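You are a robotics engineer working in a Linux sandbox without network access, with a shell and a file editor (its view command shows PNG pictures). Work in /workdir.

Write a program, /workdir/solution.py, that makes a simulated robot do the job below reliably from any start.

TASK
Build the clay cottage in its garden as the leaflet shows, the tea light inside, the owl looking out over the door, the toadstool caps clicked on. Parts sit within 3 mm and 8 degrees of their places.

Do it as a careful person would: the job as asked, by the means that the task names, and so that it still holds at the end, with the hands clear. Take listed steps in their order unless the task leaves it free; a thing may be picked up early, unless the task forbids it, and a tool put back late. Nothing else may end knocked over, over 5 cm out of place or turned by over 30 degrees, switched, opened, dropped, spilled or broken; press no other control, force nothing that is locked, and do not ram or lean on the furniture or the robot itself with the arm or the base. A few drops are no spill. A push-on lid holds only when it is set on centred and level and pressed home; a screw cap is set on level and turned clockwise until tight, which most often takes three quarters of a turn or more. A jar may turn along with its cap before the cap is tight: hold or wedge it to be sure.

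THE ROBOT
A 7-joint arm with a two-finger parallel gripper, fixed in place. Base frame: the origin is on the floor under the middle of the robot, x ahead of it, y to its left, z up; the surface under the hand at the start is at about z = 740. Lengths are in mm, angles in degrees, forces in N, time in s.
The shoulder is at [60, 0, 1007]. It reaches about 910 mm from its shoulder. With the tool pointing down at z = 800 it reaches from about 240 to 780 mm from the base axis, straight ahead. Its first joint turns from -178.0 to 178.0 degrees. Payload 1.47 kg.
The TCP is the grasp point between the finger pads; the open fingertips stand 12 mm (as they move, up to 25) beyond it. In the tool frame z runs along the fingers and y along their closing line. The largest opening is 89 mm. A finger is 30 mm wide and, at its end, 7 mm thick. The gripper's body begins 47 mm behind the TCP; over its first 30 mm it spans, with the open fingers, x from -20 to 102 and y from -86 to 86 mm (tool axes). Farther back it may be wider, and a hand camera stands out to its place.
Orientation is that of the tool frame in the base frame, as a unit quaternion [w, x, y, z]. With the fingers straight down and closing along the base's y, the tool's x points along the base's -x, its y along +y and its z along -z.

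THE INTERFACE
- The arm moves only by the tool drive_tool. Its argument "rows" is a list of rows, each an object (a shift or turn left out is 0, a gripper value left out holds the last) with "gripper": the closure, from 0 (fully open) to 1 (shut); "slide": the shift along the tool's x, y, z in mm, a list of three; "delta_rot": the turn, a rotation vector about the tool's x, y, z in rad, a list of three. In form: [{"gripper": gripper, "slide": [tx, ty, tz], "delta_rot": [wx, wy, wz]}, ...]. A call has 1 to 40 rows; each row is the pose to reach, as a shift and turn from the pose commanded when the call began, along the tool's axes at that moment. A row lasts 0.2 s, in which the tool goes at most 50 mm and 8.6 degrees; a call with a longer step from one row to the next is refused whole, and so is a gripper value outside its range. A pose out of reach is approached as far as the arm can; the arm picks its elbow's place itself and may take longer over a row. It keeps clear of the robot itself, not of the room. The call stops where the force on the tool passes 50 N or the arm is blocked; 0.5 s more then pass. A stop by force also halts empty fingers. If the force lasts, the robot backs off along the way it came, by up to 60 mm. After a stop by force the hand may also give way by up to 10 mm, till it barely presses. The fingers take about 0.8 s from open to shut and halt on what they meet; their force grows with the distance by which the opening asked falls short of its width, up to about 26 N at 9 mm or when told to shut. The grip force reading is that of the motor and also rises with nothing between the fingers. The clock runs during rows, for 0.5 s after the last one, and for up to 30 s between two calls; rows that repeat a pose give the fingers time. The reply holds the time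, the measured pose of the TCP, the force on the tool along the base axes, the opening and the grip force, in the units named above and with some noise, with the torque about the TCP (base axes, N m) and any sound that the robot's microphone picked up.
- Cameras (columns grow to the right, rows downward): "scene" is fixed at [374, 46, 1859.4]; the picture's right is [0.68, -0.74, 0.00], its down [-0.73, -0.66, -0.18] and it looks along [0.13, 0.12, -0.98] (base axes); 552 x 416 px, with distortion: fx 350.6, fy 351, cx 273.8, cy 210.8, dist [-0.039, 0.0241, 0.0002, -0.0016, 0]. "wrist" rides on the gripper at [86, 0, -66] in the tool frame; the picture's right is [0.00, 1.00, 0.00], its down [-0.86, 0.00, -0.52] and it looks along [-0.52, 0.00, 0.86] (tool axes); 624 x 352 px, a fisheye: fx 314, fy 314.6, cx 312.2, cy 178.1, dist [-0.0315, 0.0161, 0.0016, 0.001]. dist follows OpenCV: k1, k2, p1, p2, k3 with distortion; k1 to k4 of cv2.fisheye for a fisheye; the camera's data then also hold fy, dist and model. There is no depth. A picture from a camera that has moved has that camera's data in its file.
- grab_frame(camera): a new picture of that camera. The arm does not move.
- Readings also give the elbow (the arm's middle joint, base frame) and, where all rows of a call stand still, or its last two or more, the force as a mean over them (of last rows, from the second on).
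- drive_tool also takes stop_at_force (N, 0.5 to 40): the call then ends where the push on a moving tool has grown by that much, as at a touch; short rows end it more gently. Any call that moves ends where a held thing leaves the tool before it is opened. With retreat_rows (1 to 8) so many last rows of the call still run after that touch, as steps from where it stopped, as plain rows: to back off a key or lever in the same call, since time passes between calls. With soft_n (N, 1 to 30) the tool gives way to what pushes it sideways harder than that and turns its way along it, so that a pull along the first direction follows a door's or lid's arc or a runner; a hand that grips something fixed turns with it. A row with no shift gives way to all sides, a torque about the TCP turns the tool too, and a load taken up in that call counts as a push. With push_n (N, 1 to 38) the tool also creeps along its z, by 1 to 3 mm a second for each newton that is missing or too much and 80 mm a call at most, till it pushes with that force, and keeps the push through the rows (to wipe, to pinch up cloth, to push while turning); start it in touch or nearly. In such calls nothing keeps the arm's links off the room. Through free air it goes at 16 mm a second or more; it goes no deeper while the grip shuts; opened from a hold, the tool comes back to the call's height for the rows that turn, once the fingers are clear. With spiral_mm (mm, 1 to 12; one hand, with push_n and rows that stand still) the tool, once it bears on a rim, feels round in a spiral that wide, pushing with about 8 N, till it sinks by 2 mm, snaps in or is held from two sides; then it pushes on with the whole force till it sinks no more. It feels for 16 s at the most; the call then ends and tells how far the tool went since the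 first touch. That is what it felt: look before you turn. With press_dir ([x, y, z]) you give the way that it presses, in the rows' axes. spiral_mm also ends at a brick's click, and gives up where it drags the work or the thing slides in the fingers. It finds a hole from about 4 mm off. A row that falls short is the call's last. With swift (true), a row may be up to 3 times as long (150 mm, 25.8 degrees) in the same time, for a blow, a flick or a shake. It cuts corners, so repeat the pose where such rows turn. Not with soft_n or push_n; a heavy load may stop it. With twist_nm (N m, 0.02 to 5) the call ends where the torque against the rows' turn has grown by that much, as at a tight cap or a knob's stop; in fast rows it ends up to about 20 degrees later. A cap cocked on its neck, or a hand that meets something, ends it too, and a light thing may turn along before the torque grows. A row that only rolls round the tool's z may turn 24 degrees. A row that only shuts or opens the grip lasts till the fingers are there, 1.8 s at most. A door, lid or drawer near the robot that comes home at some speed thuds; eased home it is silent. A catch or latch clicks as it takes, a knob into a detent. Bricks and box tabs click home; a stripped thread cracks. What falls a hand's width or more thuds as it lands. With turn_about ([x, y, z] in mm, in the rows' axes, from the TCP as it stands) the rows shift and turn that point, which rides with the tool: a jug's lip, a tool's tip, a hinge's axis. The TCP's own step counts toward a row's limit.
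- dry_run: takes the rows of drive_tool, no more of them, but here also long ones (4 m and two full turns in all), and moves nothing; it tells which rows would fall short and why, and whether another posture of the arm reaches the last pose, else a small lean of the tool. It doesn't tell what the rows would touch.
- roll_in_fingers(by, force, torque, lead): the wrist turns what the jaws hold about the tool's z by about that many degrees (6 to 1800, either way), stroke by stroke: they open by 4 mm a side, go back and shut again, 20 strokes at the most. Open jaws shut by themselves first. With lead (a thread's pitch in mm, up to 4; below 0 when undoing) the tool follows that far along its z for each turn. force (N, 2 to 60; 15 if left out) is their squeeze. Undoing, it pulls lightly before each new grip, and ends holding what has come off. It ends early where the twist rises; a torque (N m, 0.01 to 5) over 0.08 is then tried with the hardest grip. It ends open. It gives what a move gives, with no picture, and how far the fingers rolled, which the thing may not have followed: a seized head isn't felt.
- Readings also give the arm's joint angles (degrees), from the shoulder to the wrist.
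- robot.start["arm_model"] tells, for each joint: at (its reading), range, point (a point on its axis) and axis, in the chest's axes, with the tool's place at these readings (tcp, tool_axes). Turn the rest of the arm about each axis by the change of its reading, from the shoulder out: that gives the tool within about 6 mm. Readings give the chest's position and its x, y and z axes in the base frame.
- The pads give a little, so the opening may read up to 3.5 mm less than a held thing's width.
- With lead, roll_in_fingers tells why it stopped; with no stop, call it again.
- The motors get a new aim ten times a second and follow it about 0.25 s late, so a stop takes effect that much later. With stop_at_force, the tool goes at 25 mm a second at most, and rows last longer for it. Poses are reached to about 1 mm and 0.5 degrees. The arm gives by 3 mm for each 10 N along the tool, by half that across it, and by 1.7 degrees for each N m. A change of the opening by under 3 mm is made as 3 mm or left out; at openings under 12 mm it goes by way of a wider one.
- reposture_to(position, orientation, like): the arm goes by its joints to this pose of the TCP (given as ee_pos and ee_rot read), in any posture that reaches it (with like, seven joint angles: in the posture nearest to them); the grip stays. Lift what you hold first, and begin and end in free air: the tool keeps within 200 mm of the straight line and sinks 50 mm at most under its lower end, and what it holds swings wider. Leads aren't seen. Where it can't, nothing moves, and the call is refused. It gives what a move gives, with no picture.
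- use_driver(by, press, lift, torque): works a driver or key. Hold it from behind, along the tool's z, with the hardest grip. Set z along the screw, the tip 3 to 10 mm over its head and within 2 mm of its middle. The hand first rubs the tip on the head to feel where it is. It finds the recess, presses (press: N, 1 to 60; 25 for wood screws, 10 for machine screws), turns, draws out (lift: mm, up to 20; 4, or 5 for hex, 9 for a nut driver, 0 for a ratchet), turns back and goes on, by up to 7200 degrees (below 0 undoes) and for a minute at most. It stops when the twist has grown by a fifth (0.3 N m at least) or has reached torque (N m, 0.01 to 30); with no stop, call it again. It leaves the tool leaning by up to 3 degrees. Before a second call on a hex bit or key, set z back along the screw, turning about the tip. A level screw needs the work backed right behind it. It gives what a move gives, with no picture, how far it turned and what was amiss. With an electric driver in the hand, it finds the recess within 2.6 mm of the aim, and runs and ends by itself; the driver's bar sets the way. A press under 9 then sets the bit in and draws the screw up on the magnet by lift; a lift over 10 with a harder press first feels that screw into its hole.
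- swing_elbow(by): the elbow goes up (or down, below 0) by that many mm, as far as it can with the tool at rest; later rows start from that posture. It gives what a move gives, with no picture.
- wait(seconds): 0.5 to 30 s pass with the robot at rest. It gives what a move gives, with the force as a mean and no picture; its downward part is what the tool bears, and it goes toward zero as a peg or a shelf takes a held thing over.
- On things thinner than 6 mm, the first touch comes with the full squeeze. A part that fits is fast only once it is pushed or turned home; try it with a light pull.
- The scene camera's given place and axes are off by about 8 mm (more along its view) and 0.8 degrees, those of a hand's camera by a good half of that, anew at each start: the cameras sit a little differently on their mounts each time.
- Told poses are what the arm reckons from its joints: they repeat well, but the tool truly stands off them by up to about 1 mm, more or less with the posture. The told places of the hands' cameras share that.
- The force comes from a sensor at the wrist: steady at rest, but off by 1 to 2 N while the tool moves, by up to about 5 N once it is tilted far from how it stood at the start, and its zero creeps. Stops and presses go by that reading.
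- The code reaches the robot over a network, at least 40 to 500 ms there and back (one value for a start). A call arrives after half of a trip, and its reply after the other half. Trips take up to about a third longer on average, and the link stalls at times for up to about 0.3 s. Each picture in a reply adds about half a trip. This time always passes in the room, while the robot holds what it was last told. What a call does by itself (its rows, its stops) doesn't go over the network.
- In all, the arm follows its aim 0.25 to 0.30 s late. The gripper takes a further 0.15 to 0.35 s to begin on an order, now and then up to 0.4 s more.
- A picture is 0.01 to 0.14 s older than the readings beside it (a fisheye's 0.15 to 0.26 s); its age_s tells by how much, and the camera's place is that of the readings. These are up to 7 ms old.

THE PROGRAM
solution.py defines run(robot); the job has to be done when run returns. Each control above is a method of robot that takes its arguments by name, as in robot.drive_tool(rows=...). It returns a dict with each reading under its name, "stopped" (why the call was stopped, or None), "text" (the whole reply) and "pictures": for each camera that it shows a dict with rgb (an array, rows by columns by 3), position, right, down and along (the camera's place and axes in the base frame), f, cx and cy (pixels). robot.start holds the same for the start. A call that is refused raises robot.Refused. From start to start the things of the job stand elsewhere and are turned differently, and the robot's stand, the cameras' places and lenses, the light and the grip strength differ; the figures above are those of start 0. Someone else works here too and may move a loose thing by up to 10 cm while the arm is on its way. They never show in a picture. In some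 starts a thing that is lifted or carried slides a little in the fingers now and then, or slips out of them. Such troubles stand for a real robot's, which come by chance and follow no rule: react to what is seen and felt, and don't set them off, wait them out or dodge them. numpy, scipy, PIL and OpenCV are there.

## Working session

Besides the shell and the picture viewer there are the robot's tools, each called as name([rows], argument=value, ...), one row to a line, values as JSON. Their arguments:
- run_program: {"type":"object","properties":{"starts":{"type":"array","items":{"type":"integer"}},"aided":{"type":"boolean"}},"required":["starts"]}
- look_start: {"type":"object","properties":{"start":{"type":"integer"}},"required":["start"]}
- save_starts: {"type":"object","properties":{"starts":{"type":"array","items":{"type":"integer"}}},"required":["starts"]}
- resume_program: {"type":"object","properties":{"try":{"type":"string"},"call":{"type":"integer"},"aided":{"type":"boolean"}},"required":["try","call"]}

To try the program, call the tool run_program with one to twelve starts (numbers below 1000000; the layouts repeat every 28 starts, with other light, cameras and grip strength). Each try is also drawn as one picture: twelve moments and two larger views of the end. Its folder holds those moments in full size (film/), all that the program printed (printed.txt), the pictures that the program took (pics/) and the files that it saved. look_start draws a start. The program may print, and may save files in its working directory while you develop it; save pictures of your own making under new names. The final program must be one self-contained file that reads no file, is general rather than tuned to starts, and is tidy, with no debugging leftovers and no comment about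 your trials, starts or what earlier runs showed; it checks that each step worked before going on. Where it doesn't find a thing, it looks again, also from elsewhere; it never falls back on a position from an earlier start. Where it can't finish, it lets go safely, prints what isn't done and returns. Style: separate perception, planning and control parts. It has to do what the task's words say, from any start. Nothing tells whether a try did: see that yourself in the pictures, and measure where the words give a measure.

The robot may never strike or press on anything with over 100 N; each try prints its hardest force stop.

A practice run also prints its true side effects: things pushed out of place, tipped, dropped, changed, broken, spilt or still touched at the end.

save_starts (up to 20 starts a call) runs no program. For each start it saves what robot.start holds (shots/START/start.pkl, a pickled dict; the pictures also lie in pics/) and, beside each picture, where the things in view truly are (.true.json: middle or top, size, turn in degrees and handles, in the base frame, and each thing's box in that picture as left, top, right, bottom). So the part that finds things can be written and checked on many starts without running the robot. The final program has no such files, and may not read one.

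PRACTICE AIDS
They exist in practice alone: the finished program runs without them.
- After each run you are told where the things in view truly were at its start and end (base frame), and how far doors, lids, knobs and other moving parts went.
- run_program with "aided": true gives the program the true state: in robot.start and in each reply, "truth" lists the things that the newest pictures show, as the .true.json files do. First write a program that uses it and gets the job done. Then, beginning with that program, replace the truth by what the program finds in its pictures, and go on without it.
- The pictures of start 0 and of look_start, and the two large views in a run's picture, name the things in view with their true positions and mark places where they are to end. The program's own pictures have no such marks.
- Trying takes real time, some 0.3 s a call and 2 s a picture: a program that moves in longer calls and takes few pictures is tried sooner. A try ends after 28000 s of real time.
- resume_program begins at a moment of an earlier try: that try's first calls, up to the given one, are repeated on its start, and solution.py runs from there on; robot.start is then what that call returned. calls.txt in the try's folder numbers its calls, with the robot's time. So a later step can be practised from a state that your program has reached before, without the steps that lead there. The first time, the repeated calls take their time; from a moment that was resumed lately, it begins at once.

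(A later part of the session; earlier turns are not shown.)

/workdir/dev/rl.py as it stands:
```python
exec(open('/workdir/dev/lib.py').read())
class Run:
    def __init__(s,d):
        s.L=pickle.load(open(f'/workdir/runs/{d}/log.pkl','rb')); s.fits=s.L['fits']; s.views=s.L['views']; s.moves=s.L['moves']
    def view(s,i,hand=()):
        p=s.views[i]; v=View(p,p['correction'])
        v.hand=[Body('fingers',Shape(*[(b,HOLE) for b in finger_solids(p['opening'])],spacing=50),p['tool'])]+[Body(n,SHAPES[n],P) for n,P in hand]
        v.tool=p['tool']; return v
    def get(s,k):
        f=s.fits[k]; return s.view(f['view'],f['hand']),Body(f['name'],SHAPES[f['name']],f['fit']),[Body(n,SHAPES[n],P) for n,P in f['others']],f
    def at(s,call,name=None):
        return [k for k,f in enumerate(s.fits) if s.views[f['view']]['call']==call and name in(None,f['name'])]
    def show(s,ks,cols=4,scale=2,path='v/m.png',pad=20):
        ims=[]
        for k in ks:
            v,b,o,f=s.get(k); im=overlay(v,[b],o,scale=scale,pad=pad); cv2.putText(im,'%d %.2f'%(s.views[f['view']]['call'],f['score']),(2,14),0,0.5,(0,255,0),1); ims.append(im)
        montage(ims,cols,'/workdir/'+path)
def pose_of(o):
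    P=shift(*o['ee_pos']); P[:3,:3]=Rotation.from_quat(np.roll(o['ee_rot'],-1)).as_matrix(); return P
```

```bash
cd /workdir && ls && wc -l src/*.py && ls dev | head -100 && cat dev/final.py && cat dev/restore.py
```

```text
dev
pics
runs
shots
solution.py
src
start0
v
   172 src/a_geometry.py
   252 src/b_kit.py
   295 src/c_vision.py
   306 src/d_search.py
   369 src/e_planning.py
   767 src/f_control.py
  2161 total
adhoc.py
base.py
base2.py
cal5.pkl
cam_tmp.py
col.py
ed.py
ex1.py
ex2.py
ex3.py
extra.py
final.py
hook.py
j_drop.py
j_ins.py
j_lost.py
j_right.py
j_scatter.py
j_tier.py
leaf.py
lib.py
m2a.py
m2b.py
m_fing.py
m_plate.py
m_rack.py
m_small.py
m_small2.py
mk.sh
mod.py
mod2.py
mont.py
probe.py
q1.py
q10.py
q11.py
q12.py
q13.py
q14.py
q15.py
q16.py
q17.py
q18.py
q2.py
q20.py
q21.py
q22.py
q3.py
q4.py
q5.py
q6.py
q7.py
q8.py
q9.py
restore.py
rl.py
sm.py
t2.py
t3.py
t4.py
t_door.py
t_edge.py
t_fall.py
t_fall2.py
t_find.py
t_find2.py
t_flat.py
t_mem.py
t_plan.py
t_right.py
t_tier.py
t_tumble.py
"""Builds the final solution.py: the sources without the development notes."""
import ast,glob
s=''.join(open(f).read() for f in sorted(glob.glob('/workdir/src/*.py')))
L=s.split('\n'); drop=set()
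for n in ast.walk(ast.parse(s)):
    if isinstance(n,ast.Expr) and isinstance(n.value,ast.Call) and getattr(n.value.func,'id','')=='note':
        drop|=set(range(n.lineno-1,n.end_lineno))
out='\n'.join(l for i,l in enumerate(L) if i not in drop)
import re
out=re.sub(r'\n+(# =+\n# [A-Z])',r'\n\n\n\1',out)
tree=ast.parse(out); assert 'note(' not in out
open('/workdir/solution.py','w').write(out)
words=re.findall(r'[A-Za-z_]\w*',out)
import collections; cnt=collections.Counter(words); defs=set()
for n in ast.walk(tree):
    if isinstance(n,(ast.FunctionDef,ast.ClassDef)): defs.add(n.name)
    if isinstance(n,ast.Name) and isinstance(n.ctx,ast.Store): defs.add(n.id)
    if isinstance(n,ast.Attribute) and isinstance(n.ctx,ast.Store): defs.add(n.attr)
    if isinstance(n,ast.arg): defs.add(n.arg)
print('once only:',[d for d in defs if cnt[d]<2])
for f in ast.walk(tree):
    if isinstance(f,ast.FunctionDef):
        st={n.id for n in ast.walk(f) if isinstance(n,ast.Name) and isinstance(n.ctx,ast.Store)}|{a.arg for a in f.args.args}
        ld={n.id for n in ast.walk(f) if isinstance(n,ast.Name) and isinstance(n.ctx,ast.Load)}
        if st-ld-{'_','self'}: print('unused in',f.name,st-ld-{'_','self'})
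print(len(out.split('\n')),'lines; long:',[(i+1,len(l)) for i,l in enumerate(out.split('\n')) if len(l)>120])
"""python3 dev/restore.py RUN CALL body.py : solution.py = dev build whose Builder starts from the logged state at CALL.
body.py defines job(builder)."""
exec(open('/workdir/dev/rl.py').read())
R=Run(sys.argv[1]); call=int(sys.argv[2])
f=[f for f in R.fits if R.views[f['view']]['call']<=call and len(f['others'])>3][-1]
bodies=f['others']+[(f['name'],f['fit'])]
corr=R.views[f['view']]['correction']
plate=Body('plate',SHAPES['plate'],[P for n,P in bodies if n=='plate'][0])
tab=table_tone([R.view(i) for i in range(10)],plate)
state=dict(bodies=[(n,P.round(5).tolist()) for n,P in bodies],corr=corr.tolist(),table=tab.tolist(),last=f['name'])
src=''.join(open(f).read() for f in sorted(glob.glob('/workdir/src/*.py')))
open('/workdir/solution.py','w').write(src+'\n_S='+repr(state)+'''
class _Start(dict): pass
def run(robot):
    if "wrist" not in robot.start.get("pictures", {}):
        st = dict(robot.start); st["pictures"] = robot._r.grab_frame(camera="wrist")["pictures"]; robot.start = st
    if "ee_pos" not in robot.start or "joint angles" not in robot.start:
        st = dict(robot._r.wait(seconds=0.5)); st["pictures"] = robot.start["pictures"]; robot.start = st
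    b = Builder(robot); w = b.world
    b.camera.correction, b.camera.table = np.array(_S["corr"]), np.array(_S["table"], np.float32)
    B = [new_body(n, np.array(P)) for n, P in _S["bodies"]]
    b.last = B[-1]
    for x in B:
        if x.name in ("plate", "rack", "leaflet"): w.add(x)
    B = [x for x in B if x not in w.standing]
    for seat in SEATS:
        host = w.named(seat.host)
        for x in B:
            if host and x.name == seat.name and seat not in w.seated and np.linalg.norm((host.pose @ seat.pose - x.pose)[:3, 3]) < 5:
                w.add(x, host); w.seated[seat] = x; B.remove(x); b.done.append(seat)
    for x in B: w.add(x, w.named("rack") if x.name in EDGE_HOLDS and abs(x.pose[2, 3] - 746) < 2 else None)
    try: job(b)
    except Trouble as t: print("JOB TROUBLE", t)
    o = robot.grab_frame(camera="wrist")
'''+open(sys.argv[3]).read()+open('/workdir/dev/hook.py').read())
```

```bash
cd /workdir && cat src/a_geometry.py src/b_kit.py
```

```text
"""Builds the clay cottage night light in its garden, in the order of the leaflet."""
import contextlib
import functools
import itertools
from dataclasses import dataclass, field

import cv2
import numpy as np
from scipy import ndimage
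from scipy.spatial import ConvexHull
from scipy.spatial.transform import Rotation

# ======================================================================================
# Geometry. Poses are 4 x 4 matrices; lengths are in mm and angles in degrees.
# ======================================================================================

TABLE_Z = 740.0


def shift(x=0.0, y=0.0, z=0.0):
    pose = np.eye(4)
    pose[:3, 3] = x, y, z
    return pose


def turn(x=0.0, y=0.0, z=0.0):
    """The pose of a rotation vector."""
    pose = np.eye(4)
    pose[:3, :3] = Rotation.from_rotvec([x, y, z], degrees=True).as_matrix()
    return pose


def step(delta):
    """The pose of a shift (first three numbers) and a rotation vector (last three)."""
    return shift(*delta[:3]) @ turn(*delta[3:])


def difference(a, b):
    """The six numbers for which a @ step(...) is b."""
    relative = inverse(a) @ b
    return np.r_[relative[:3, 3], Rotation.from_matrix(relative[:3, :3]).as_rotvec(degrees=True)]


def inverse(pose):
    return np.linalg.inv(pose)


def apply(pose, points):
    return np.asarray(points, float) @ pose[:3, :3].T + pose[:3, 3]


def on_table(x, y, yaw=0.0):
    return shift(x, y, TABLE_Z) @ turn(z=yaw)


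def raised(pose, height):
    return shift(z=height) @ pose


def yaw_of(pose):
    return np.degrees(np.arctan2(pose[1, 0] - pose[0, 1], pose[0, 0] + pose[1, 1]))


def tilt_of(pose):
    return np.degrees(np.arccos(np.clip(pose[2, 2], -1, 1)))


def roll_of(pose):
    """The turn about z that comes before a tilt about y."""
    return np.degrees(np.arctan2(pose[2, 1], -pose[2, 0]))


def wrap(angle):
    return (angle + 180) % 360 - 180


def unit(vectors):
    return vectors / (np.linalg.norm(vectors, axis=-1, keepdims=True) + 1e-12)


def box(x, y, z):
    """The corners of a box; each argument is a pair of limits, or a width about zero."""
    return np.array(list(itertools.product(*[v if np.ndim(v) else (-v / 2, v / 2) for v in (x, y, z)])), float)


def lathe(profile, at=(0, 0), sides=24):
    """The points of a solid turned about z, from pairs of diameter and height."""
    angles = np.arange(sides) * 2 * np.pi / sides
    return np.array([(at[0] + d / 2 * np.cos(a), at[1] + d / 2 * np.sin(a), z) for d, z in profile for a in angles])


def slab(outline, y):
    """The points of an outline in x and z, drawn out between two values of y."""
    return np.array([(x, side, z) for x, z in outline for side in y], float)


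def oval(middle, size):
    """The points of an ellipsoid."""
    ball = lathe([(np.cos(a), np.sin(a) / 2) for a in np.radians([-80, -55, -28, 0, 28, 55, 80])], sides=14)
    return ball * size + middle


class Shape:
    """A union of coloured convex solids, each given by its corner points."""

    CREASE = np.cos(np.radians(32))

    def __init__(self, *solids, spacing=2.0):
        self.solids = solids
        planes, colours, samples = [], [], []
        for points, colour in solids:
            hull = ConvexHull(points)
            _, first = np.unique(hull.equations.round(4), axis=0, return_index=True)
            planes.append(hull.equations[first])
            colours += [colour] * len(first)
            samples += self._edge_samples(hull, spacing)
        self.first_plane = np.cumsum([0] + [len(p) for p in planes[:-1]])
        self.solid_of = np.repeat(np.arange(len(planes)), [len(p) for p in planes])
        self.planes = np.vstack(planes)
        self.colours = np.array(colours, float)
        self.points, self.tangents, self.left, self.right = np.array(samples).transpose(1, 0, 2)
        self.corners = np.vstack([points for points, _ in solids])
        self.low, self.high = self.corners.min(0), self.corners.max(0)
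        self.middle = (self.low + self.high) / 2
        self.radius = np.linalg.norm(self.corners - self.middle, axis=1).max()

    @staticmethod
    def _edge_samples(hull, spacing):
        samples = []
        normals = hull.equations[:, :3]
        for facet, corners in enumerate(hull.simplices):
            for k, other in enumerate(hull.neighbors[facet]):
                if other > facet and normals[facet] @ normals[other] < 0.9999:
                    a, b = hull.points[np.delete(corners, k)]
                    count = max(1, round(np.linalg.norm(b - a) / spacing))
                    samples += [(a + (b - a) * (i + 0.5) / count, unit(b - a), normals[facet], normals[other])
                                for i in range(count)]
        return samples

    def edges_from(self, eye):
        """Points and tangents of the creases and outlines that face an eye."""
        sight = eye - self.points
        left, right = (sight * self.left).sum(1) > 0, (sight * self.right).sum(1) > 0
        keep = (left != right) | (left & ((self.left * self.right).sum(1) < self.CREASE))
        return self.points[keep], self.tangents[keep]

    def cast(self, eye, rays):
        """For each ray from an eye, the distance to the first face that it meets and that face."""
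        bundles = np.array_split(rays, len(rays) * len(self.planes) // 50000 + 1)
        return [np.concatenate(parts) for parts in zip(*[self._cast(eye, bundle) for bundle in bundles])]

    def _cast(self, eye, rays):
        slope = rays @ self.planes[:, :3].T
        slope[slope == 0] = 1e-12
        reach = -(self.planes[:, :3] @ eye + self.planes[:, 3]) / slope
        entering = np.where(slope < 0, reach, -np.inf)
        enter = np.maximum.reduceat(entering, self.first_plane, axis=1)
        leave = np.minimum.reduceat(np.where(slope > 0, reach, np.inf), self.first_plane, axis=1)
        enter[(enter > leave) | (enter < 0)] = np.inf
        solid = enter.argmin(1)
        return enter.min(1), np.where(self.solid_of == solid[:, None], entering, -np.inf).argmax(1)

    def resting(self, tilt, roll):
        """The pose in which the shape, turned about z and then tipped over about y, touches z = 0."""
        pose = turn(y=tilt) @ turn(z=roll)
        return raised(pose, -apply(pose, self.corners)[:, 2].min())

    def distance(self, points):
        """How far each point is outside the shape, at least; below zero inside."""
        outside = points @ self.planes[:, :3].T + self.planes[:, 3]
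        return np.maximum.reduceat(outside, self.first_plane, axis=1).min(1)

# ======================================================================================
# The kit. Each shape stands on z = 0; the fronts of the plate, the gables and the owl face -y.
# ======================================================================================

TABLE_COLOUR = (128, 116, 106)
GRASS, GROOVE, FIR, HOLE = (130, 173, 101), (60, 88, 46), (56, 104, 74), (20, 25, 15)
CREAM, WHITE, STONE, PAPER = (236, 228, 204), (228, 228, 224), (160, 158, 155), (225, 220, 210)
DOWEL, OAK, BEAM, AMBER = (200, 175, 130), (175, 142, 100), (85, 58, 38), (225, 175, 60)
TILE, RED, CLAY, FEATHER, BLUE = (185, 76, 63), (205, 70, 62), (200, 130, 92), (172, 110, 72), (62, 100, 175)

PLATE_TOP, GROOVE_FLOOR, RACK_FLOOR = 14.0, 4.0, 6.0
HOUSE, TRUNK = (-42.0, 24.0), (72.0, 42.0)
STEMS, FENCE_SLOTS = ((52.0, -22.0), (96.0, -14.0)), ((-58.0, -74.0), (28.0, -74.0))
GABLE_OFFSET, WALL_OFFSET, RIDGE_PEG_OFFSET, RIDGE_TOP = 42.0, 40.0, 36.0, 76.5
RACK_PITCH, RACK_DEPTH = 52.0, 8.0


def peg(at, bottom, top):
    return lathe([(6, bottom), (6, top - 1.5), (3.5, top)], at, 12), DOWEL


def arch(width, height, y):
    top = [(width / 2 * np.cos(a), height - width / 2 * (1 - np.sin(a))) for a in np.linspace(0, np.pi, 9)]
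    return slab(top + [(-width / 2, 0), (width / 2, 0)], y)


def window(diameter, height, y):
    angles = np.arange(16) * np.pi / 8
    return slab(np.c_[np.cos(angles), np.sin(angles)] * diameter / 2 + (0, height), y), BEAM


def plate_shape():
    """Grooves and hollows are drawn on as dark patches, and a lighter one stands for each stepping stone."""
    corners = [(sx * (95 + 30 * np.cos(a)), sy * (62 + 30 * np.sin(a)), z) for sx in (-1, 1) for sy in (-1, 1)
               for a in np.linspace(0, np.pi / 2, 6) for z in (0, PLATE_TOP)]
    skin = (PLATE_TOP - 1, PLATE_TOP + 0.05)
    x, y = HOUSE
    hollows = [box(101.2, 10.2, skin) + (x, y + side * GABLE_OFFSET, 0) for side in (-1, 1)]
    hollows += [box(10.2, 2 * GABLE_OFFSET, skin) + (x + side * WALL_OFFSET, y, 0) for side in (-1, 1)]
    hollows += [box(29.2, 14.2, skin) + (x, y - GABLE_OFFSET, 0), lathe([(39.4, z) for z in skin], HOUSE)]
    hollows += [box(63.4, 15.4, skin) + (*slot, 0) for slot in FENCE_SLOTS]
    stone = lathe([(1, PLATE_TOP - 1), (1, PLATE_TOP + 0.3)]) * (18, 12, 1)
    solids = [(np.array(corners), GRASS)] + [(hollow, GROOVE) for hollow in hollows]
    solids += [(apply(shift(x, y) @ turn(z=angle), stone), (185, 180, 170))
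               for x, y, angle in ((-40, -34, 0), (-26, -48, -20), (-15, -62, 0))]
    solids += [(lathe([(19.6, PLATE_TOP), (16, 30)], TRUNK), (100, 65, 50)), peg(TRUNK, 30, 80)]
    for stem in STEMS:
        solids += [(lathe([(16, PLATE_TOP), (13.2, 32)], stem), (215, 210, 195)), peg(stem, 32, 39)]
    return Shape(*solids)


def rack_shape():
    cuts = [-18, -7.25, 7.25] + [k * RACK_PITCH + side * 5.2 for k in range(1, 5) for side in (-1, 1)] + [226]
    return Shape((box(70, (-18, 226), (0, RACK_FLOOR)), OAK),
                 *[(box(70, span, (0, 14)), OAK) for span in zip(cuts[::2], cuts[1::2])])


def gable_shape(*openings):
    solids = [(slab([(-50, 0), (50, 0), (50, 72), (0, 112), (-50, 72)], (-4.5, 4.5)), CREAM)]
    for side in (-1, 1):
        solids += [(box((side * a, side * b), (0, 9.3), (12, 68)), CREAM) for a, b in ((30.8, 34.9), (45.1, 49.3))]
    return Shape(*solids, *openings)


def roof_shape():
    def layer(side, low, high, y):
        return slab([(side * 62, low), (side * 62, high), (0, low + 49.6), (0, high + 49.6)], y)

    solids = [(box(15.6, 109, (57, RIDGE_TOP)), TILE)]
    for side in (-1, 1):
        solids += [(layer(side, 8.5, 14.8, (-54.5, 54.5)), TILE),
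                   (box(7.4, 7.4, (RIDGE_TOP, 85.8)) + (0, side * RIDGE_PEG_OFFSET, 0), DOWEL)]
        solids += [(layer(side, 0, 8.5, (end * 47.8, end * 54.5)), BEAM) for end in (-1, 1)]
    return Shape(*solids)


def owl_shape():
    solids = [(lathe([(21.4, 0), (21.4, 18), (19.6, 26), (19, 30), (18, 34.7)]), FEATHER),
              (oval((0, -9.8, 17), (13.4, 3, 11.5)), (215, 205, 185))]
    for side in (-1, 1):
        solids += [(lathe([(5.8, 33.7), (4.7, 38), (1.5, 41)], (side * 7.3, 0), 10), FEATHER),
                   (oval((side * 4.5, -8.4, 30.3), (8.2, 3, 8.2)), WHITE),
                   (oval((side * 10.7, 1, 17), (3, 12.2, 16.3)), (110, 65, 40))]
    return Shape(*solids, spacing=1.5)


def fence_shape():
    picket = slab([(-4.6, 10), (4.6, 10), (4.6, 35.8), (0, 42), (-4.6, 35.8)], (-2.9, 2.9))
    return Shape((box(62, 14, (0, 10.5)), WHITE), (box(48, 4.5, (16, 23)), WHITE),
                 *[(picket + (12 * k, 0, 0), WHITE) for k in range(-2, 3)])


def turned_shape(profile, colour, *extras):
    return Shape((lathe(profile, sides=32), colour), *extras, spacing=1.5)


def bore(top):
    return lathe([(7.2, top - 1), (7.2, top + 0.05)], sides=16), HOLE


SHAPES = {
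    "plate": plate_shape(),
    "rack": rack_shape(),
    "leaflet": Shape((apply(shift(z=3) @ turn(x=-30), box(420, (0, 2), (0, 297))), PAPER), spacing=6),
    "door": Shape((arch(28, 54, (-6.5, 6.5)), BLUE), spacing=1.5),
    "side wall": Shape((box(73.6, 9, (0, 72)), CREAM), window(29, 44, (-4.6, 4.6))),
    "doorway gable": gable_shape(window(22.3, 80, (-4.6, 0)), (arch(30.6, 55.4, (-4.6, 4.6)), (100, 88, 72))),
    "window gable": gable_shape(window(30, 48, (-4.6, 0))),
    "roof": roof_shape(),
    "owl": owl_shape(),
    "fence": fence_shape(),
    "chimney": Shape((box(22, 22, (0, 26)), STONE), (box(26, 26, (26, 30)), STONE), peg((0, 0), 30, 39), spacing=1.5),
    "tea light": turned_shape([(37, 0), (37, 19)], WHITE,
                              (lathe([(4.5, 19), (8.7, 25), (6, 30.5), (1, 36)], sides=12), AMBER)),
    "chimney pot": turned_shape([(16, 0), (16, 16)], CLAY, bore(16)),
    "large tier": turned_shape([(54, 0), (54, 9), (18, 20)], FIR, bore(20)),
    "medium tier": turned_shape([(44, 0), (44, 9), (18, 20)], FIR, bore(20)),
    "small tier": turned_shape([(32, 0), (32, 10), (2, 34)], FIR),
    "cap": turned_shape([(30, 0), (30, 8.2), (27.6, 11), (23, 13.8), (16, 16), (2, 17.6)], RED),
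}

# The smallest turn about z after which a part looks the same.
ROUND = 15
SYMMETRY = {"plate": 360, "rack": 360, "leaflet": 360, "doorway gable": 360, "window gable": 360, "owl": 360,
            "door": 180, "side wall": 180, "roof": 180, "fence": 180, "chimney": 90, "tea light": ROUND,
            "chimney pot": ROUND, "large tier": ROUND, "medium tier": ROUND, "small tier": ROUND, "cap": ROUND,
            "tumbled part": 360}

FULL_OPENING, TAKING_GAP, RELEASE_GAP, MOST_LEAN = 88.0, 7.0, 3.5, 53.0

# Fingers that shut all the way would shoot a slipping cone or dome out like a pip, so they close only a little past it.
TAPERED, SQUEEZE = ("large tier", "medium tier", "small tier", "cap"), 4.5


@dataclass
class Hold:
    """Two faces for the pads: their distance, the heights that the pads cover, the turns of the hand about the part,
    its offsets along the faces, which have a length, and its leans. These count in any of some frames on the part."""
    width: float
    lowest: float
    span: float
    headings: tuple = (0,)
    cost: float = 0.0
    offsets: tuple = (0,)
    length: float = 0.0
    leans: tuple = (0, 3, -3, 8, -8, 16, -16, 24, -24, 32, -32, 40, -40, 48, -48)
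    frames: tuple = (np.eye(4),)
    most_lean: float = MOST_LEAN


def edge_hold(width, y, spots, headings=(270,), cost=0.0):
    """A hold from behind a slab: across a rim that reaches between two values of y, at any of some pairs of x and z."""
    return Hold(width, 0, y[1] - y[0], headings, cost, frames=[shift(x, y[0], z) @ turn(x=-90) for x, z in spots])


@dataclass
class Tumble:
    """How a small part may lie after a fall: at any of some tilts and rolls. It is then taken across a width, at a
    height on its axis. From tilts up to tipping it falls back on its foot."""
    tilts: tuple
    width: float
    height: float
    tipping: float
    rolls: tuple = (0,)

    def holds(self, tilt, roll):
        """The hand leans towards the part's top, at best by half of a quarter turn."""
        return [Hold(self.width, -5, 10, (0, 180), abs(lean - 44) / 16, (0, 5, -5, 10, -10), 2, (0,),
                     [turn(z=-roll) @ shift(z=self.height) @ turn(y=lean - tilt)], 66) for lean in range(0, 65, 4)]


HOLDS = {
    "door": [Hold(13, 34, 18)],
    "tea light": [Hold(37, 10, 9)],
    "doorway gable": [Hold(9, 87, 20, (0, 180))],
    "window gable": [Hold(9, 87, 20, (0, 180))],
    "side wall": [Hold(9, 54, 18)],
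    "roof": [Hold(15.6, 60, 16, (90,)), Hold(79.4, 77.5, 8, cost=8)],
    "owl": [Hold(24, 8, 18, (90, 270)), Hold(21.4, 8, 18, (0, 180), 4)],
    "chimney": [Hold(26, 14, 16)],
    "chimney pot": [Hold(16, 3, 13)],
    "large tier": [Hold(54, 1.5, 7.5)],
    "medium tier": [Hold(44, 1.5, 7.5)],
    "small tier": [Hold(32, 1.5, 8.5)],
    "fence": [Hold(5.8, 18, 18, (0,), 0, (0, -12, 12, -21, 21), 57), Hold(57.2, 16, 18, (90,), 1, (0, -9, 9), 5),
              Hold(57.2, 27, 9, (90,), 2, (0, -6, 6, -12, 12), 5), Hold(55.7, 26, 10, (70, 110), 8)],
    "cap": [Hold(30, 1.5, 6.5)],
}

# For slabs that have fallen over. A gable is too wide for the fingers, but each pair of its rails is not.
RAILS = edge_hold(18.5, (5.3, 9.3), [(-40, 58), (40, 58)])
EDGE_HOLDS = {
    "door": [edge_hold(28, (-5, 6.5), [(0, 41)]), edge_hold(28, (-5, 6.5), [(0, 27), (0, 12)], (90, 270), 2),
             edge_hold(54, (-5, 6.5), [(0, 27)], (0, 180), 3)],
    "side wall": [edge_hold(73.6, (-3, 4.5), [(0, 54)]), edge_hold(73.6, (-3, 4.5), [(0, 36), (0, 18)], (90, 270), 2),
                  edge_hold(72, (-3, 4.5), [(0, 36), (-22, 36), (22, 36)], (0, 180), 2)],
    "doorway gable": [RAILS],
    "window gable": [RAILS],
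}

TUMBLES = {
    "tea light": Tumble((90,), 37, 13, 45),
    "owl": Tumble((97,), 23, 22, 20, (0, 90, 180, 270)),
    "chimney": Tumble((86,), 26, 25, 22),
    "chimney pot": Tumble((90,), 16, 9, 30),
    "large tier": Tumble((180,), 54, 4.5, 68),
    "medium tier": Tumble((139.8, 180), 44, 4.5, 62),
    "small tier": Tumble((122,), 32, 4.5, 48),
    "cap": Tumble((88, 180), 30, 4.5, 55),
    "fence": Tumble((98,), 62, 6, 18, (90,)),
}


@dataclass(eq=False)
class Seat:
    """A part's place in the frame of what it sits on.

    The part first meets its guides at depth above that place; well beside it, it lands at the height of ledge.
    One that clicks on stands there until it is pressed; one that swivels isn't kept from turning there.
    """
    name: str
    host: str
    depth: float
    ledge: float
    pose: np.ndarray
    clicks: bool = False
    swivels: bool = False


# In the leaflet's order.
SEATS = [
    Seat("tea light", "plate", 10, 10, shift(*HOUSE, GROOVE_FLOOR)),
    Seat("door", "plate", 10, 10, shift(*HOUSE, GROOVE_FLOOR) @ shift(y=-GABLE_OFFSET)),
    Seat("doorway gable", "plate", 54, 10, shift(*HOUSE, GROOVE_FLOOR) @ shift(y=-GABLE_OFFSET)),
    Seat("window gable", "plate", 10, 10, shift(*HOUSE, GROOVE_FLOOR) @ shift(y=GABLE_OFFSET) @ turn(z=180)),
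    *[Seat("side wall", "plate", 84, 68, shift(*HOUSE, GROOVE_FLOOR) @ shift(side * WALL_OFFSET) @ turn(z=90))
      for side in (-1, 1)],
    Seat("roof", "plate", 10, 8.5, shift(*HOUSE, 58.4)),
    Seat("owl", "roof", 9.5, 9.5, shift(0, -RIDGE_PEG_OFFSET, RIDGE_TOP), swivels=True),
    Seat("chimney", "roof", 9.5, 9.5, shift(0, RIDGE_PEG_OFFSET, RIDGE_TOP)),
    Seat("chimney pot", "chimney", 9, 9, shift(z=30)),
    Seat("large tier", "plate", 50, 50, shift(*TRUNK, 30)),
    Seat("medium tier", "plate", 30, 30, shift(*TRUNK, 50)),
    Seat("small tier", "plate", 10, 10, shift(*TRUNK, 70)),
    *[Seat("cap", "plate", 5.3, 5.3, shift(*stem, 33.7), clicks=True) for stem in STEMS],
    *[Seat("fence", "plate", 10, 10, shift(*slot, GROOVE_FLOOR)) for slot in FENCE_SLOTS],
]
RACKED = [("door", 0), ("side wall", 1), ("side wall", 2), ("doorway gable", 3), ("window gable", 4)]

# In the order in which they are looked for: what is easy to tell comes first.
PARTS = ["roof", "large tier", "medium tier", "small tier", "tea light", "fence", "cap", "owl", "chimney pot",
         "chimney", "door", "doorway gable", "window gable", "side wall"]
```

```bash
cd /workdir && cat src/c_vision.py
```

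```text
# ======================================================================================
# Perception: cameras, and fitting the shapes to the edges in their pictures.
# ======================================================================================

# Brightness and two colour differences; the latter weigh more, since shade leaves them alone.
COLOUR_AXES = np.array([[0.5, 0.5, 0.5], [1.2, -1.2, 0.0], [0.6, 0.6, -1.2]], np.float32)
PROFILE_STEP = 0.5
CELL = 2.0


@dataclass(eq=False)
class Body:
    """A shape at a pose in the base frame, with the bodies that stand on it."""
    name: str
    shape: Shape
    pose: np.ndarray
    riders: list = field(default_factory=list)

    @property
    def middle(self):
        return apply(self.pose, self.shape.middle)

    @property
    def toppled(self):
        return tilt_of(self.pose) > 2

    def at(self, pose):
        return Body(self.name, self.shape, pose)

    def move_to(self, pose):
        for rider in self.riders:
            rider.move_to(pose @ inverse(self.pose) @ rider.pose)
        self.pose = pose
        self.__dict__.pop("relief", None)

    def with_riders(self):
        return [self] + [body for rider in self.riders for body in rider.with_riders()]

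    def as_one(self):
        """The body and its riders as a single body."""
        solids = [(apply(inverse(self.pose) @ body.pose, points), colour)
                  for body in self.with_riders() for points, colour in body.shape.solids]
        return Body(self.name, Shape(*solids), self.pose) if self.riders else self

    def distance(self, points):
        return self.shape.distance(apply(inverse(self.pose), points))

    def relief(self):
        """The first cell of the table's grid under the body, and the body's heights from there on."""
        corners = apply(self.pose, self.shape.corners)[:, :2] / CELL
        first, last = np.floor(corners.min(0)).astype(int), np.ceil(corners.max(0)).astype(int)
        cells = np.mgrid[first[0]:last[0] + 1, first[1]:last[1] + 1].reshape(2, -1).T
        eye = self.middle + (0, 0, 1e6)
        rays = unit(np.c_[cells * CELL, np.full(len(cells), TABLE_Z)] - eye) @ self.pose[:3, :3]
        depth = self.shape.cast(apply(inverse(self.pose), eye), rays)[0]
        return first, np.maximum(eye[2] - depth, 0).astype(np.float32).reshape(last - first + 1)


def new_body(name, pose=np.eye(4)):
    return Body(name, SHAPES[name], pose)


class View:
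    """A picture with its camera, and the bodies of the hand that stand in its way."""

    def __init__(self, picture, correction=np.eye(4)):
        self.rgb = picture["rgb"]
        self.size = np.array(self.rgb.shape[1::-1])
        self.told = shift(*picture["position"])
        axes = np.array([picture["right"], picture["down"], picture["along"]], float).T
        self.told[:3, :3] = Rotation.from_matrix(axes).as_matrix()
        self.pose = self.told @ correction
        self.focal = np.array([picture["f"], picture.get("fy", picture["f"])])
        self.centre = np.array([picture["cx"], picture["cy"]])
        self.dist = np.array(picture.get("dist", np.zeros(5)), float)
        self.fisheye = picture.get("model") == "fisheye"
        self.hand = []
        self.features = cv2.GaussianBlur(self.rgb.astype(np.float32) @ COLOUR_AXES.T, (0, 0), 0.6)

    @property
    def eye(self):
        return self.pose[:3, 3]

    def project(self, points):
        """The pixels of points in the base frame."""
        p = apply(inverse(self.pose), points)
        if self.fisheye:
            radius = np.hypot(p[..., 0], p[..., 1]) + 1e-9
            angle = np.arctan2(radius, p[..., 2])
            flat = p[..., :2] * (angle * np.polyval(np.r_[self.dist[::-1], 1], angle ** 2) / radius)[..., None]
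        else:
            k1, k2, p1, p2, k3 = self.dist
            x, y = (np.clip(p[..., i] / np.maximum(p[..., 2], 1), -2, 2) for i in (0, 1))
            r2 = x * x + y * y
            scale = 1 + r2 * (k1 + r2 * (k2 + r2 * k3))
            flat = np.stack([x * scale + 2 * p1 * x * y + p2 * (r2 + 2 * x * x),
                             y * scale + 2 * p2 * x * y + p1 * (r2 + 2 * y * y)], -1)
        return flat * self.focal + self.centre

    def rays(self, pixels):
        """The directions, in the base frame, in which pixels look."""
        flat = ((np.asarray(pixels, float) - self.centre) / self.focal).reshape(-1, 1, 2)
        undistort = cv2.fisheye.undistortPoints if self.fisheye else cv2.undistortPoints
        flat = undistort(flat, np.eye(3), self.dist).reshape(-1, 2)
        return unit(np.c_[flat, np.ones(len(flat))]) @ self.pose[:3, :3].T

    def shows(self, pixels, margin=2):
        inside = ((pixels >= margin) & (pixels <= self.size - 1 - margin)).all(-1)
        if self.fisheye:
            inside &= np.linalg.norm((pixels - self.centre) / self.focal, axis=-1) < 1.03
        return inside

    def cast(self, rays, bodies):
        """For each ray: the distance, colour and index of the first body that it meets (-1: the table)."""
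        depth, owner = np.full(len(rays), np.inf), np.full(len(rays), -1)
        colour = np.tile(np.array(TABLE_COLOUR, float), (len(rays), 1))
        for index, body in enumerate(list(bodies) + self.hand):
            towards = body.middle - self.eye
            near = np.flatnonzero(towards @ towards - np.maximum(rays @ towards, 0) ** 2 < body.shape.radius ** 2)
            if len(near):
                reach, face = body.shape.cast(apply(inverse(body.pose), self.eye), rays[near] @ body.pose[:3, :3])
                first = reach < depth[near]
                near, face = near[first], face[first]
                upward = body.shape.planes[face, :3] @ body.pose[2, :3]
                depth[near], owner[near] = reach[first], index
                colour[near] = body.shape.colours[face] * (0.58 + 0.42 * upward)[:, None]
        return depth, colour, owner


def sample(image, pixels):
    """Interpolates an image at a table of pixels."""
    pixels = pixels.astype(np.float32)
    return cv2.remap(image, pixels[..., 0], pixels[..., 1], cv2.INTER_LINEAR, borderMode=cv2.BORDER_REPLICATE)


class Edges:
    """The edges that a body should show in a view, and how well the picture bears them out nearby."""

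    def __init__(self, view, body, others, reach, most=450):
        self.view = view
        points, tangents = body.shape.edges_from(apply(inverse(body.pose), view.eye))
        world = apply(body.pose, points)
        pixels = view.project(world)
        along = view.project(world + 0.1 * tangents @ body.pose[:3, :3].T) - pixels
        pixel_size = np.linalg.norm(world - view.eye, axis=1) / view.focal[0]
        keep = np.flatnonzero(view.shows(pixels, 3) & (np.linalg.norm(along, axis=1) * pixel_size > 0.025))
        keep = keep[::max(1, len(keep) // (2 * most))]
        normals = unit(along[keep])[:, ::-1] * (1, -1)
        contrast = np.zeros((0, 3))
        if len(keep):
            contrast = self._expected_contrast(world[keep], pixels[keep], normals, body, others)
        clear = np.linalg.norm(contrast, axis=1) > 14
        keep = keep[clear]
        self.points, self.pixels, self.normals = points[keep], pixels[keep], normals[clear]
        self.offsets = np.arange(-reach, reach + PROFILE_STEP / 2, PROFILE_STEP)
        self.response = self._response(unit(contrast[clear])) if len(keep) else np.zeros((0, len(self.offsets)))
        level = max(np.median(view.features[::8, ::8, 0]), 40.0)
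        self.strength = self.response / (self.response + 0.035 * level)

    def __len__(self):
        return len(self.points)

    def _expected_contrast(self, world, pixels, normals, body, others):
        """The step in colour across each edge; zero where it is hidden or borders on the hand."""
        view, bodies = self.view, [body] + list(others)
        distance = np.linalg.norm(world - view.eye, axis=1)
        before, after = (view.cast(view.rays(pixels + side * 0.6 * normals), bodies) for side in (-1, 1))
        own = [(owner == 0) & (np.abs(depth - distance) < 7) for depth, _, owner in (before, after)]
        free = [(depth > distance - 7) & (owner < len(bodies)) for depth, _, owner in (before, after)]
        return (after[1] - before[1]) @ COLOUR_AXES.T * ((own[0] | own[1]) & free[0] & free[1])[:, None]

    def _response(self, contrast):
        """The slope of the picture across each edge, in the expected sense."""
        offsets = np.r_[self.offsets[0] - PROFILE_STEP, self.offsets, self.offsets[-1] + PROFILE_STEP]
        across = self.pixels[:, None] + offsets[:, None] * self.normals[:, None]
        along = (self.normals[:, ::-1] * (1, -1))[:, None]
        colours = sum(sample(self.view.features, across + k * along) for k in (-1.2, 0, 1.2)) / 3
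        profile = (colours * contrast[:, None]).sum(2)
        return np.maximum(profile[:, 2:] - profile[:, :-2], 0) / (2 * PROFILE_STEP)

    def offset_at(self, pose):
        """How far across its edge each point lies when the body is at a pose."""
        return ((self.view.project(apply(pose, self.points)) - self.pixels) * self.normals).sum(1)

    def slopes(self, pose):
        """The change of those offsets with each of the six numbers of a step of the body."""
        here = self.offset_at(pose)
        return np.stack([(self.offset_at(pose @ step(0.05 * e)) - here) / 0.05 for e in np.eye(6)], 1)

    def match(self, offsets, tolerance):
        """The distance from each offset to the best edge of the picture near it, and that edge's strength."""
        r = self.response
        peak = (r[:, 1:-1] >= r[:, :-2]) & (r[:, 1:-1] > r[:, 2:])
        closeness = np.exp(-0.5 * ((self.offsets[1:-1] - offsets[:, None]) / tolerance) ** 2)
        best = (peak * np.sqrt(r[:, 1:-1]) * closeness).argmax(1)
        rows = np.arange(len(r))
        a, b, c = (r[rows, best + k] for k in range(3))
        found = self.offsets[best + 1] + PROFILE_STEP * np.clip((a - c) / (2 * (a - 2 * b + c) - 1e-9), -1, 1)
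        return found - offsets, self.strength[rows, best + 1] * peak[rows, best]

    def weighted_match(self, pose, tolerance):
        error, strength = self.match(self.offset_at(pose), tolerance)
        return error, strength ** 2 / (1 + (error / (0.6 * tolerance)) ** 2) ** 2


@dataclass
class Fit:
    """A pose, the share of the expected edges that the pictures bear out, and how many there are."""
    pose: np.ndarray
    score: float
    count: int


def search_pose(edge_sets, pose, spans):
    """The best pose on a grid that reaches as far as spans along the six numbers of a step."""
    slopes = [edges.slopes(pose) for edges in edge_sets]
    speed = np.sqrt((np.vstack(slopes) ** 2).mean(0)) + 1e-6
    counts = np.minimum(np.ceil(np.array(spans) * speed / 0.8), 12).astype(int)
    grid = np.array(list(itertools.product(*[np.linspace(-s, s, 2 * n + 1) for s, n in zip(spans, counts)])))
    total = np.zeros(len(grid))
    for edges, slope in zip(edge_sets, slopes):
        rows = np.arange(0, len(edges), max(1, sum(map(len, edge_sets)) // 350))
        table = ndimage.gaussian_filter1d(edges.strength[rows] ** 2, 1.0, axis=1)
        table[:, [0, -1]] = 0
        index = np.rint((grid @ slope[rows].T - edges.offsets[0]) / PROFILE_STEP).astype(int)
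        total += table[np.arange(len(rows)), np.clip(index, 0, table.shape[1] - 1)].sum(1)
    return pose @ step(grid[total.argmax()])


def refine_pose(edge_sets, pose, prior, sigmas, tolerances):
    """Least squares on the matched edges, held to a prior pose by sigmas for the six numbers of a step."""
    stiffness = np.diag(1 / np.maximum(sigmas, 1e-3) ** 2)
    for tolerance in tolerances:
        normal, gradient = stiffness.copy(), stiffness @ difference(pose, prior)
        for edges in edge_sets:
            error, weight = edges.weighted_match(pose, tolerance)
            slope = edges.slopes(pose)
            normal += slope.T @ (slope * weight[:, None])
            gradient += slope.T @ (weight * error)
        pose = pose @ step(np.linalg.solve(normal, gradient))
    return pose


def fit_body(views, body, others, sigmas, spans=None):
    """Fits a body to views, starting at its pose; with spans, a search of that reach comes first.

    Sigmas and spans count along the axes of the body.
    """
    def edges_at(at, reach):
        return [edges for edges in (Edges(view, body.at(at), others, reach) for view in views) if len(edges)]

    pose = body.pose
    if spans is not None:
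        distance = min(np.linalg.norm(body.middle - view.eye) for view in views)
        travel = np.linalg.norm(spans[:3]) + np.radians(max(spans[3:])) * body.shape.radius
        edge_sets = edges_at(pose, min(np.ceil(travel * views[0].focal[0] / distance) + 2, 45))
        if edge_sets:
            pose = search_pose(edge_sets, pose, spans)
    for tolerances in ((2.5, 2.0, 1.5), (1.5, 1.2, 1.0), (1.0, 1.0)):
        edge_sets = edges_at(pose, 5)
        if not edge_sets:
            return Fit(body.pose, 0.0, 0)
        pose = refine_pose(edge_sets, pose, body.pose, sigmas, tolerances)
    error, strength = np.hstack([edges.match(edges.offset_at(pose), 1.0) for edges in edge_sets])
    return Fit(pose, float(np.mean((np.abs(error) < 0.8) & (strength > 0.4))), len(error))


def calibrate_camera(views, body):
    """Finds together how the hand's camera sits on its mount and where a body is, from many sides of it."""
    fits = [(view, fit_body([view], body, [], (20, 20, 10, 1, 1, 5), (18, 18, 9, 0, 0, 0))) for view in views]
    fits = [(view, fit) for view, fit in fits if fit.score > 0.5 and fit.count > 150]
    matrix = np.vstack([np.c_[view.told[:3, :3], -np.eye(3)[:, :2]] for view, _ in fits] + [0.02 * np.eye(5)])
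    wanted = np.concatenate([(body.pose - fit.pose)[:3, 3] for _, fit in fits] + [np.zeros(5)])
    first = np.linalg.lstsq(matrix, wanted, rcond=None)[0]
    correction, pose = shift(*first[:3]), shift(*first[3:]) @ body.pose
    sigmas = np.array([8, 8, 8, 0.8, 0.8, 0.8, 30, 30, 0.1, 0.02, 0.02, 10])
    for tolerance in (4.0, 3.0, 2.0, 1.5, 1.0, 1.0):
        normal = np.diag(1 / sigmas ** 2)
        level = on_table(*pose[:2, 3], yaw_of(pose))
        gradient = normal @ np.r_[difference(correction, np.eye(4)), difference(pose, level)]
        for view, _ in fits:
            view.pose = view.told @ correction
            edges = Edges(view, body.at(pose), [], 8)
            error, weight = edges.weighted_match(pose, tolerance)
            weight *= 30 / len(edges)
            moved = [view.pose @ step(-0.05 * e) @ inverse(view.pose) @ pose for e in np.eye(6)]
            slope = np.c_[np.stack([edges.offset_at(m) / 0.05 for m in moved], 1), edges.slopes(pose)]
            normal += slope.T @ (slope * weight[:, None])
            gradient += slope.T @ (weight * error)
        delta = np.linalg.solve(normal, gradient)
        correction, pose = correction @ step(delta[:6]), pose @ step(delta[6:])
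    for view in views:
        view.pose = view.told @ correction
    return correction, pose
```

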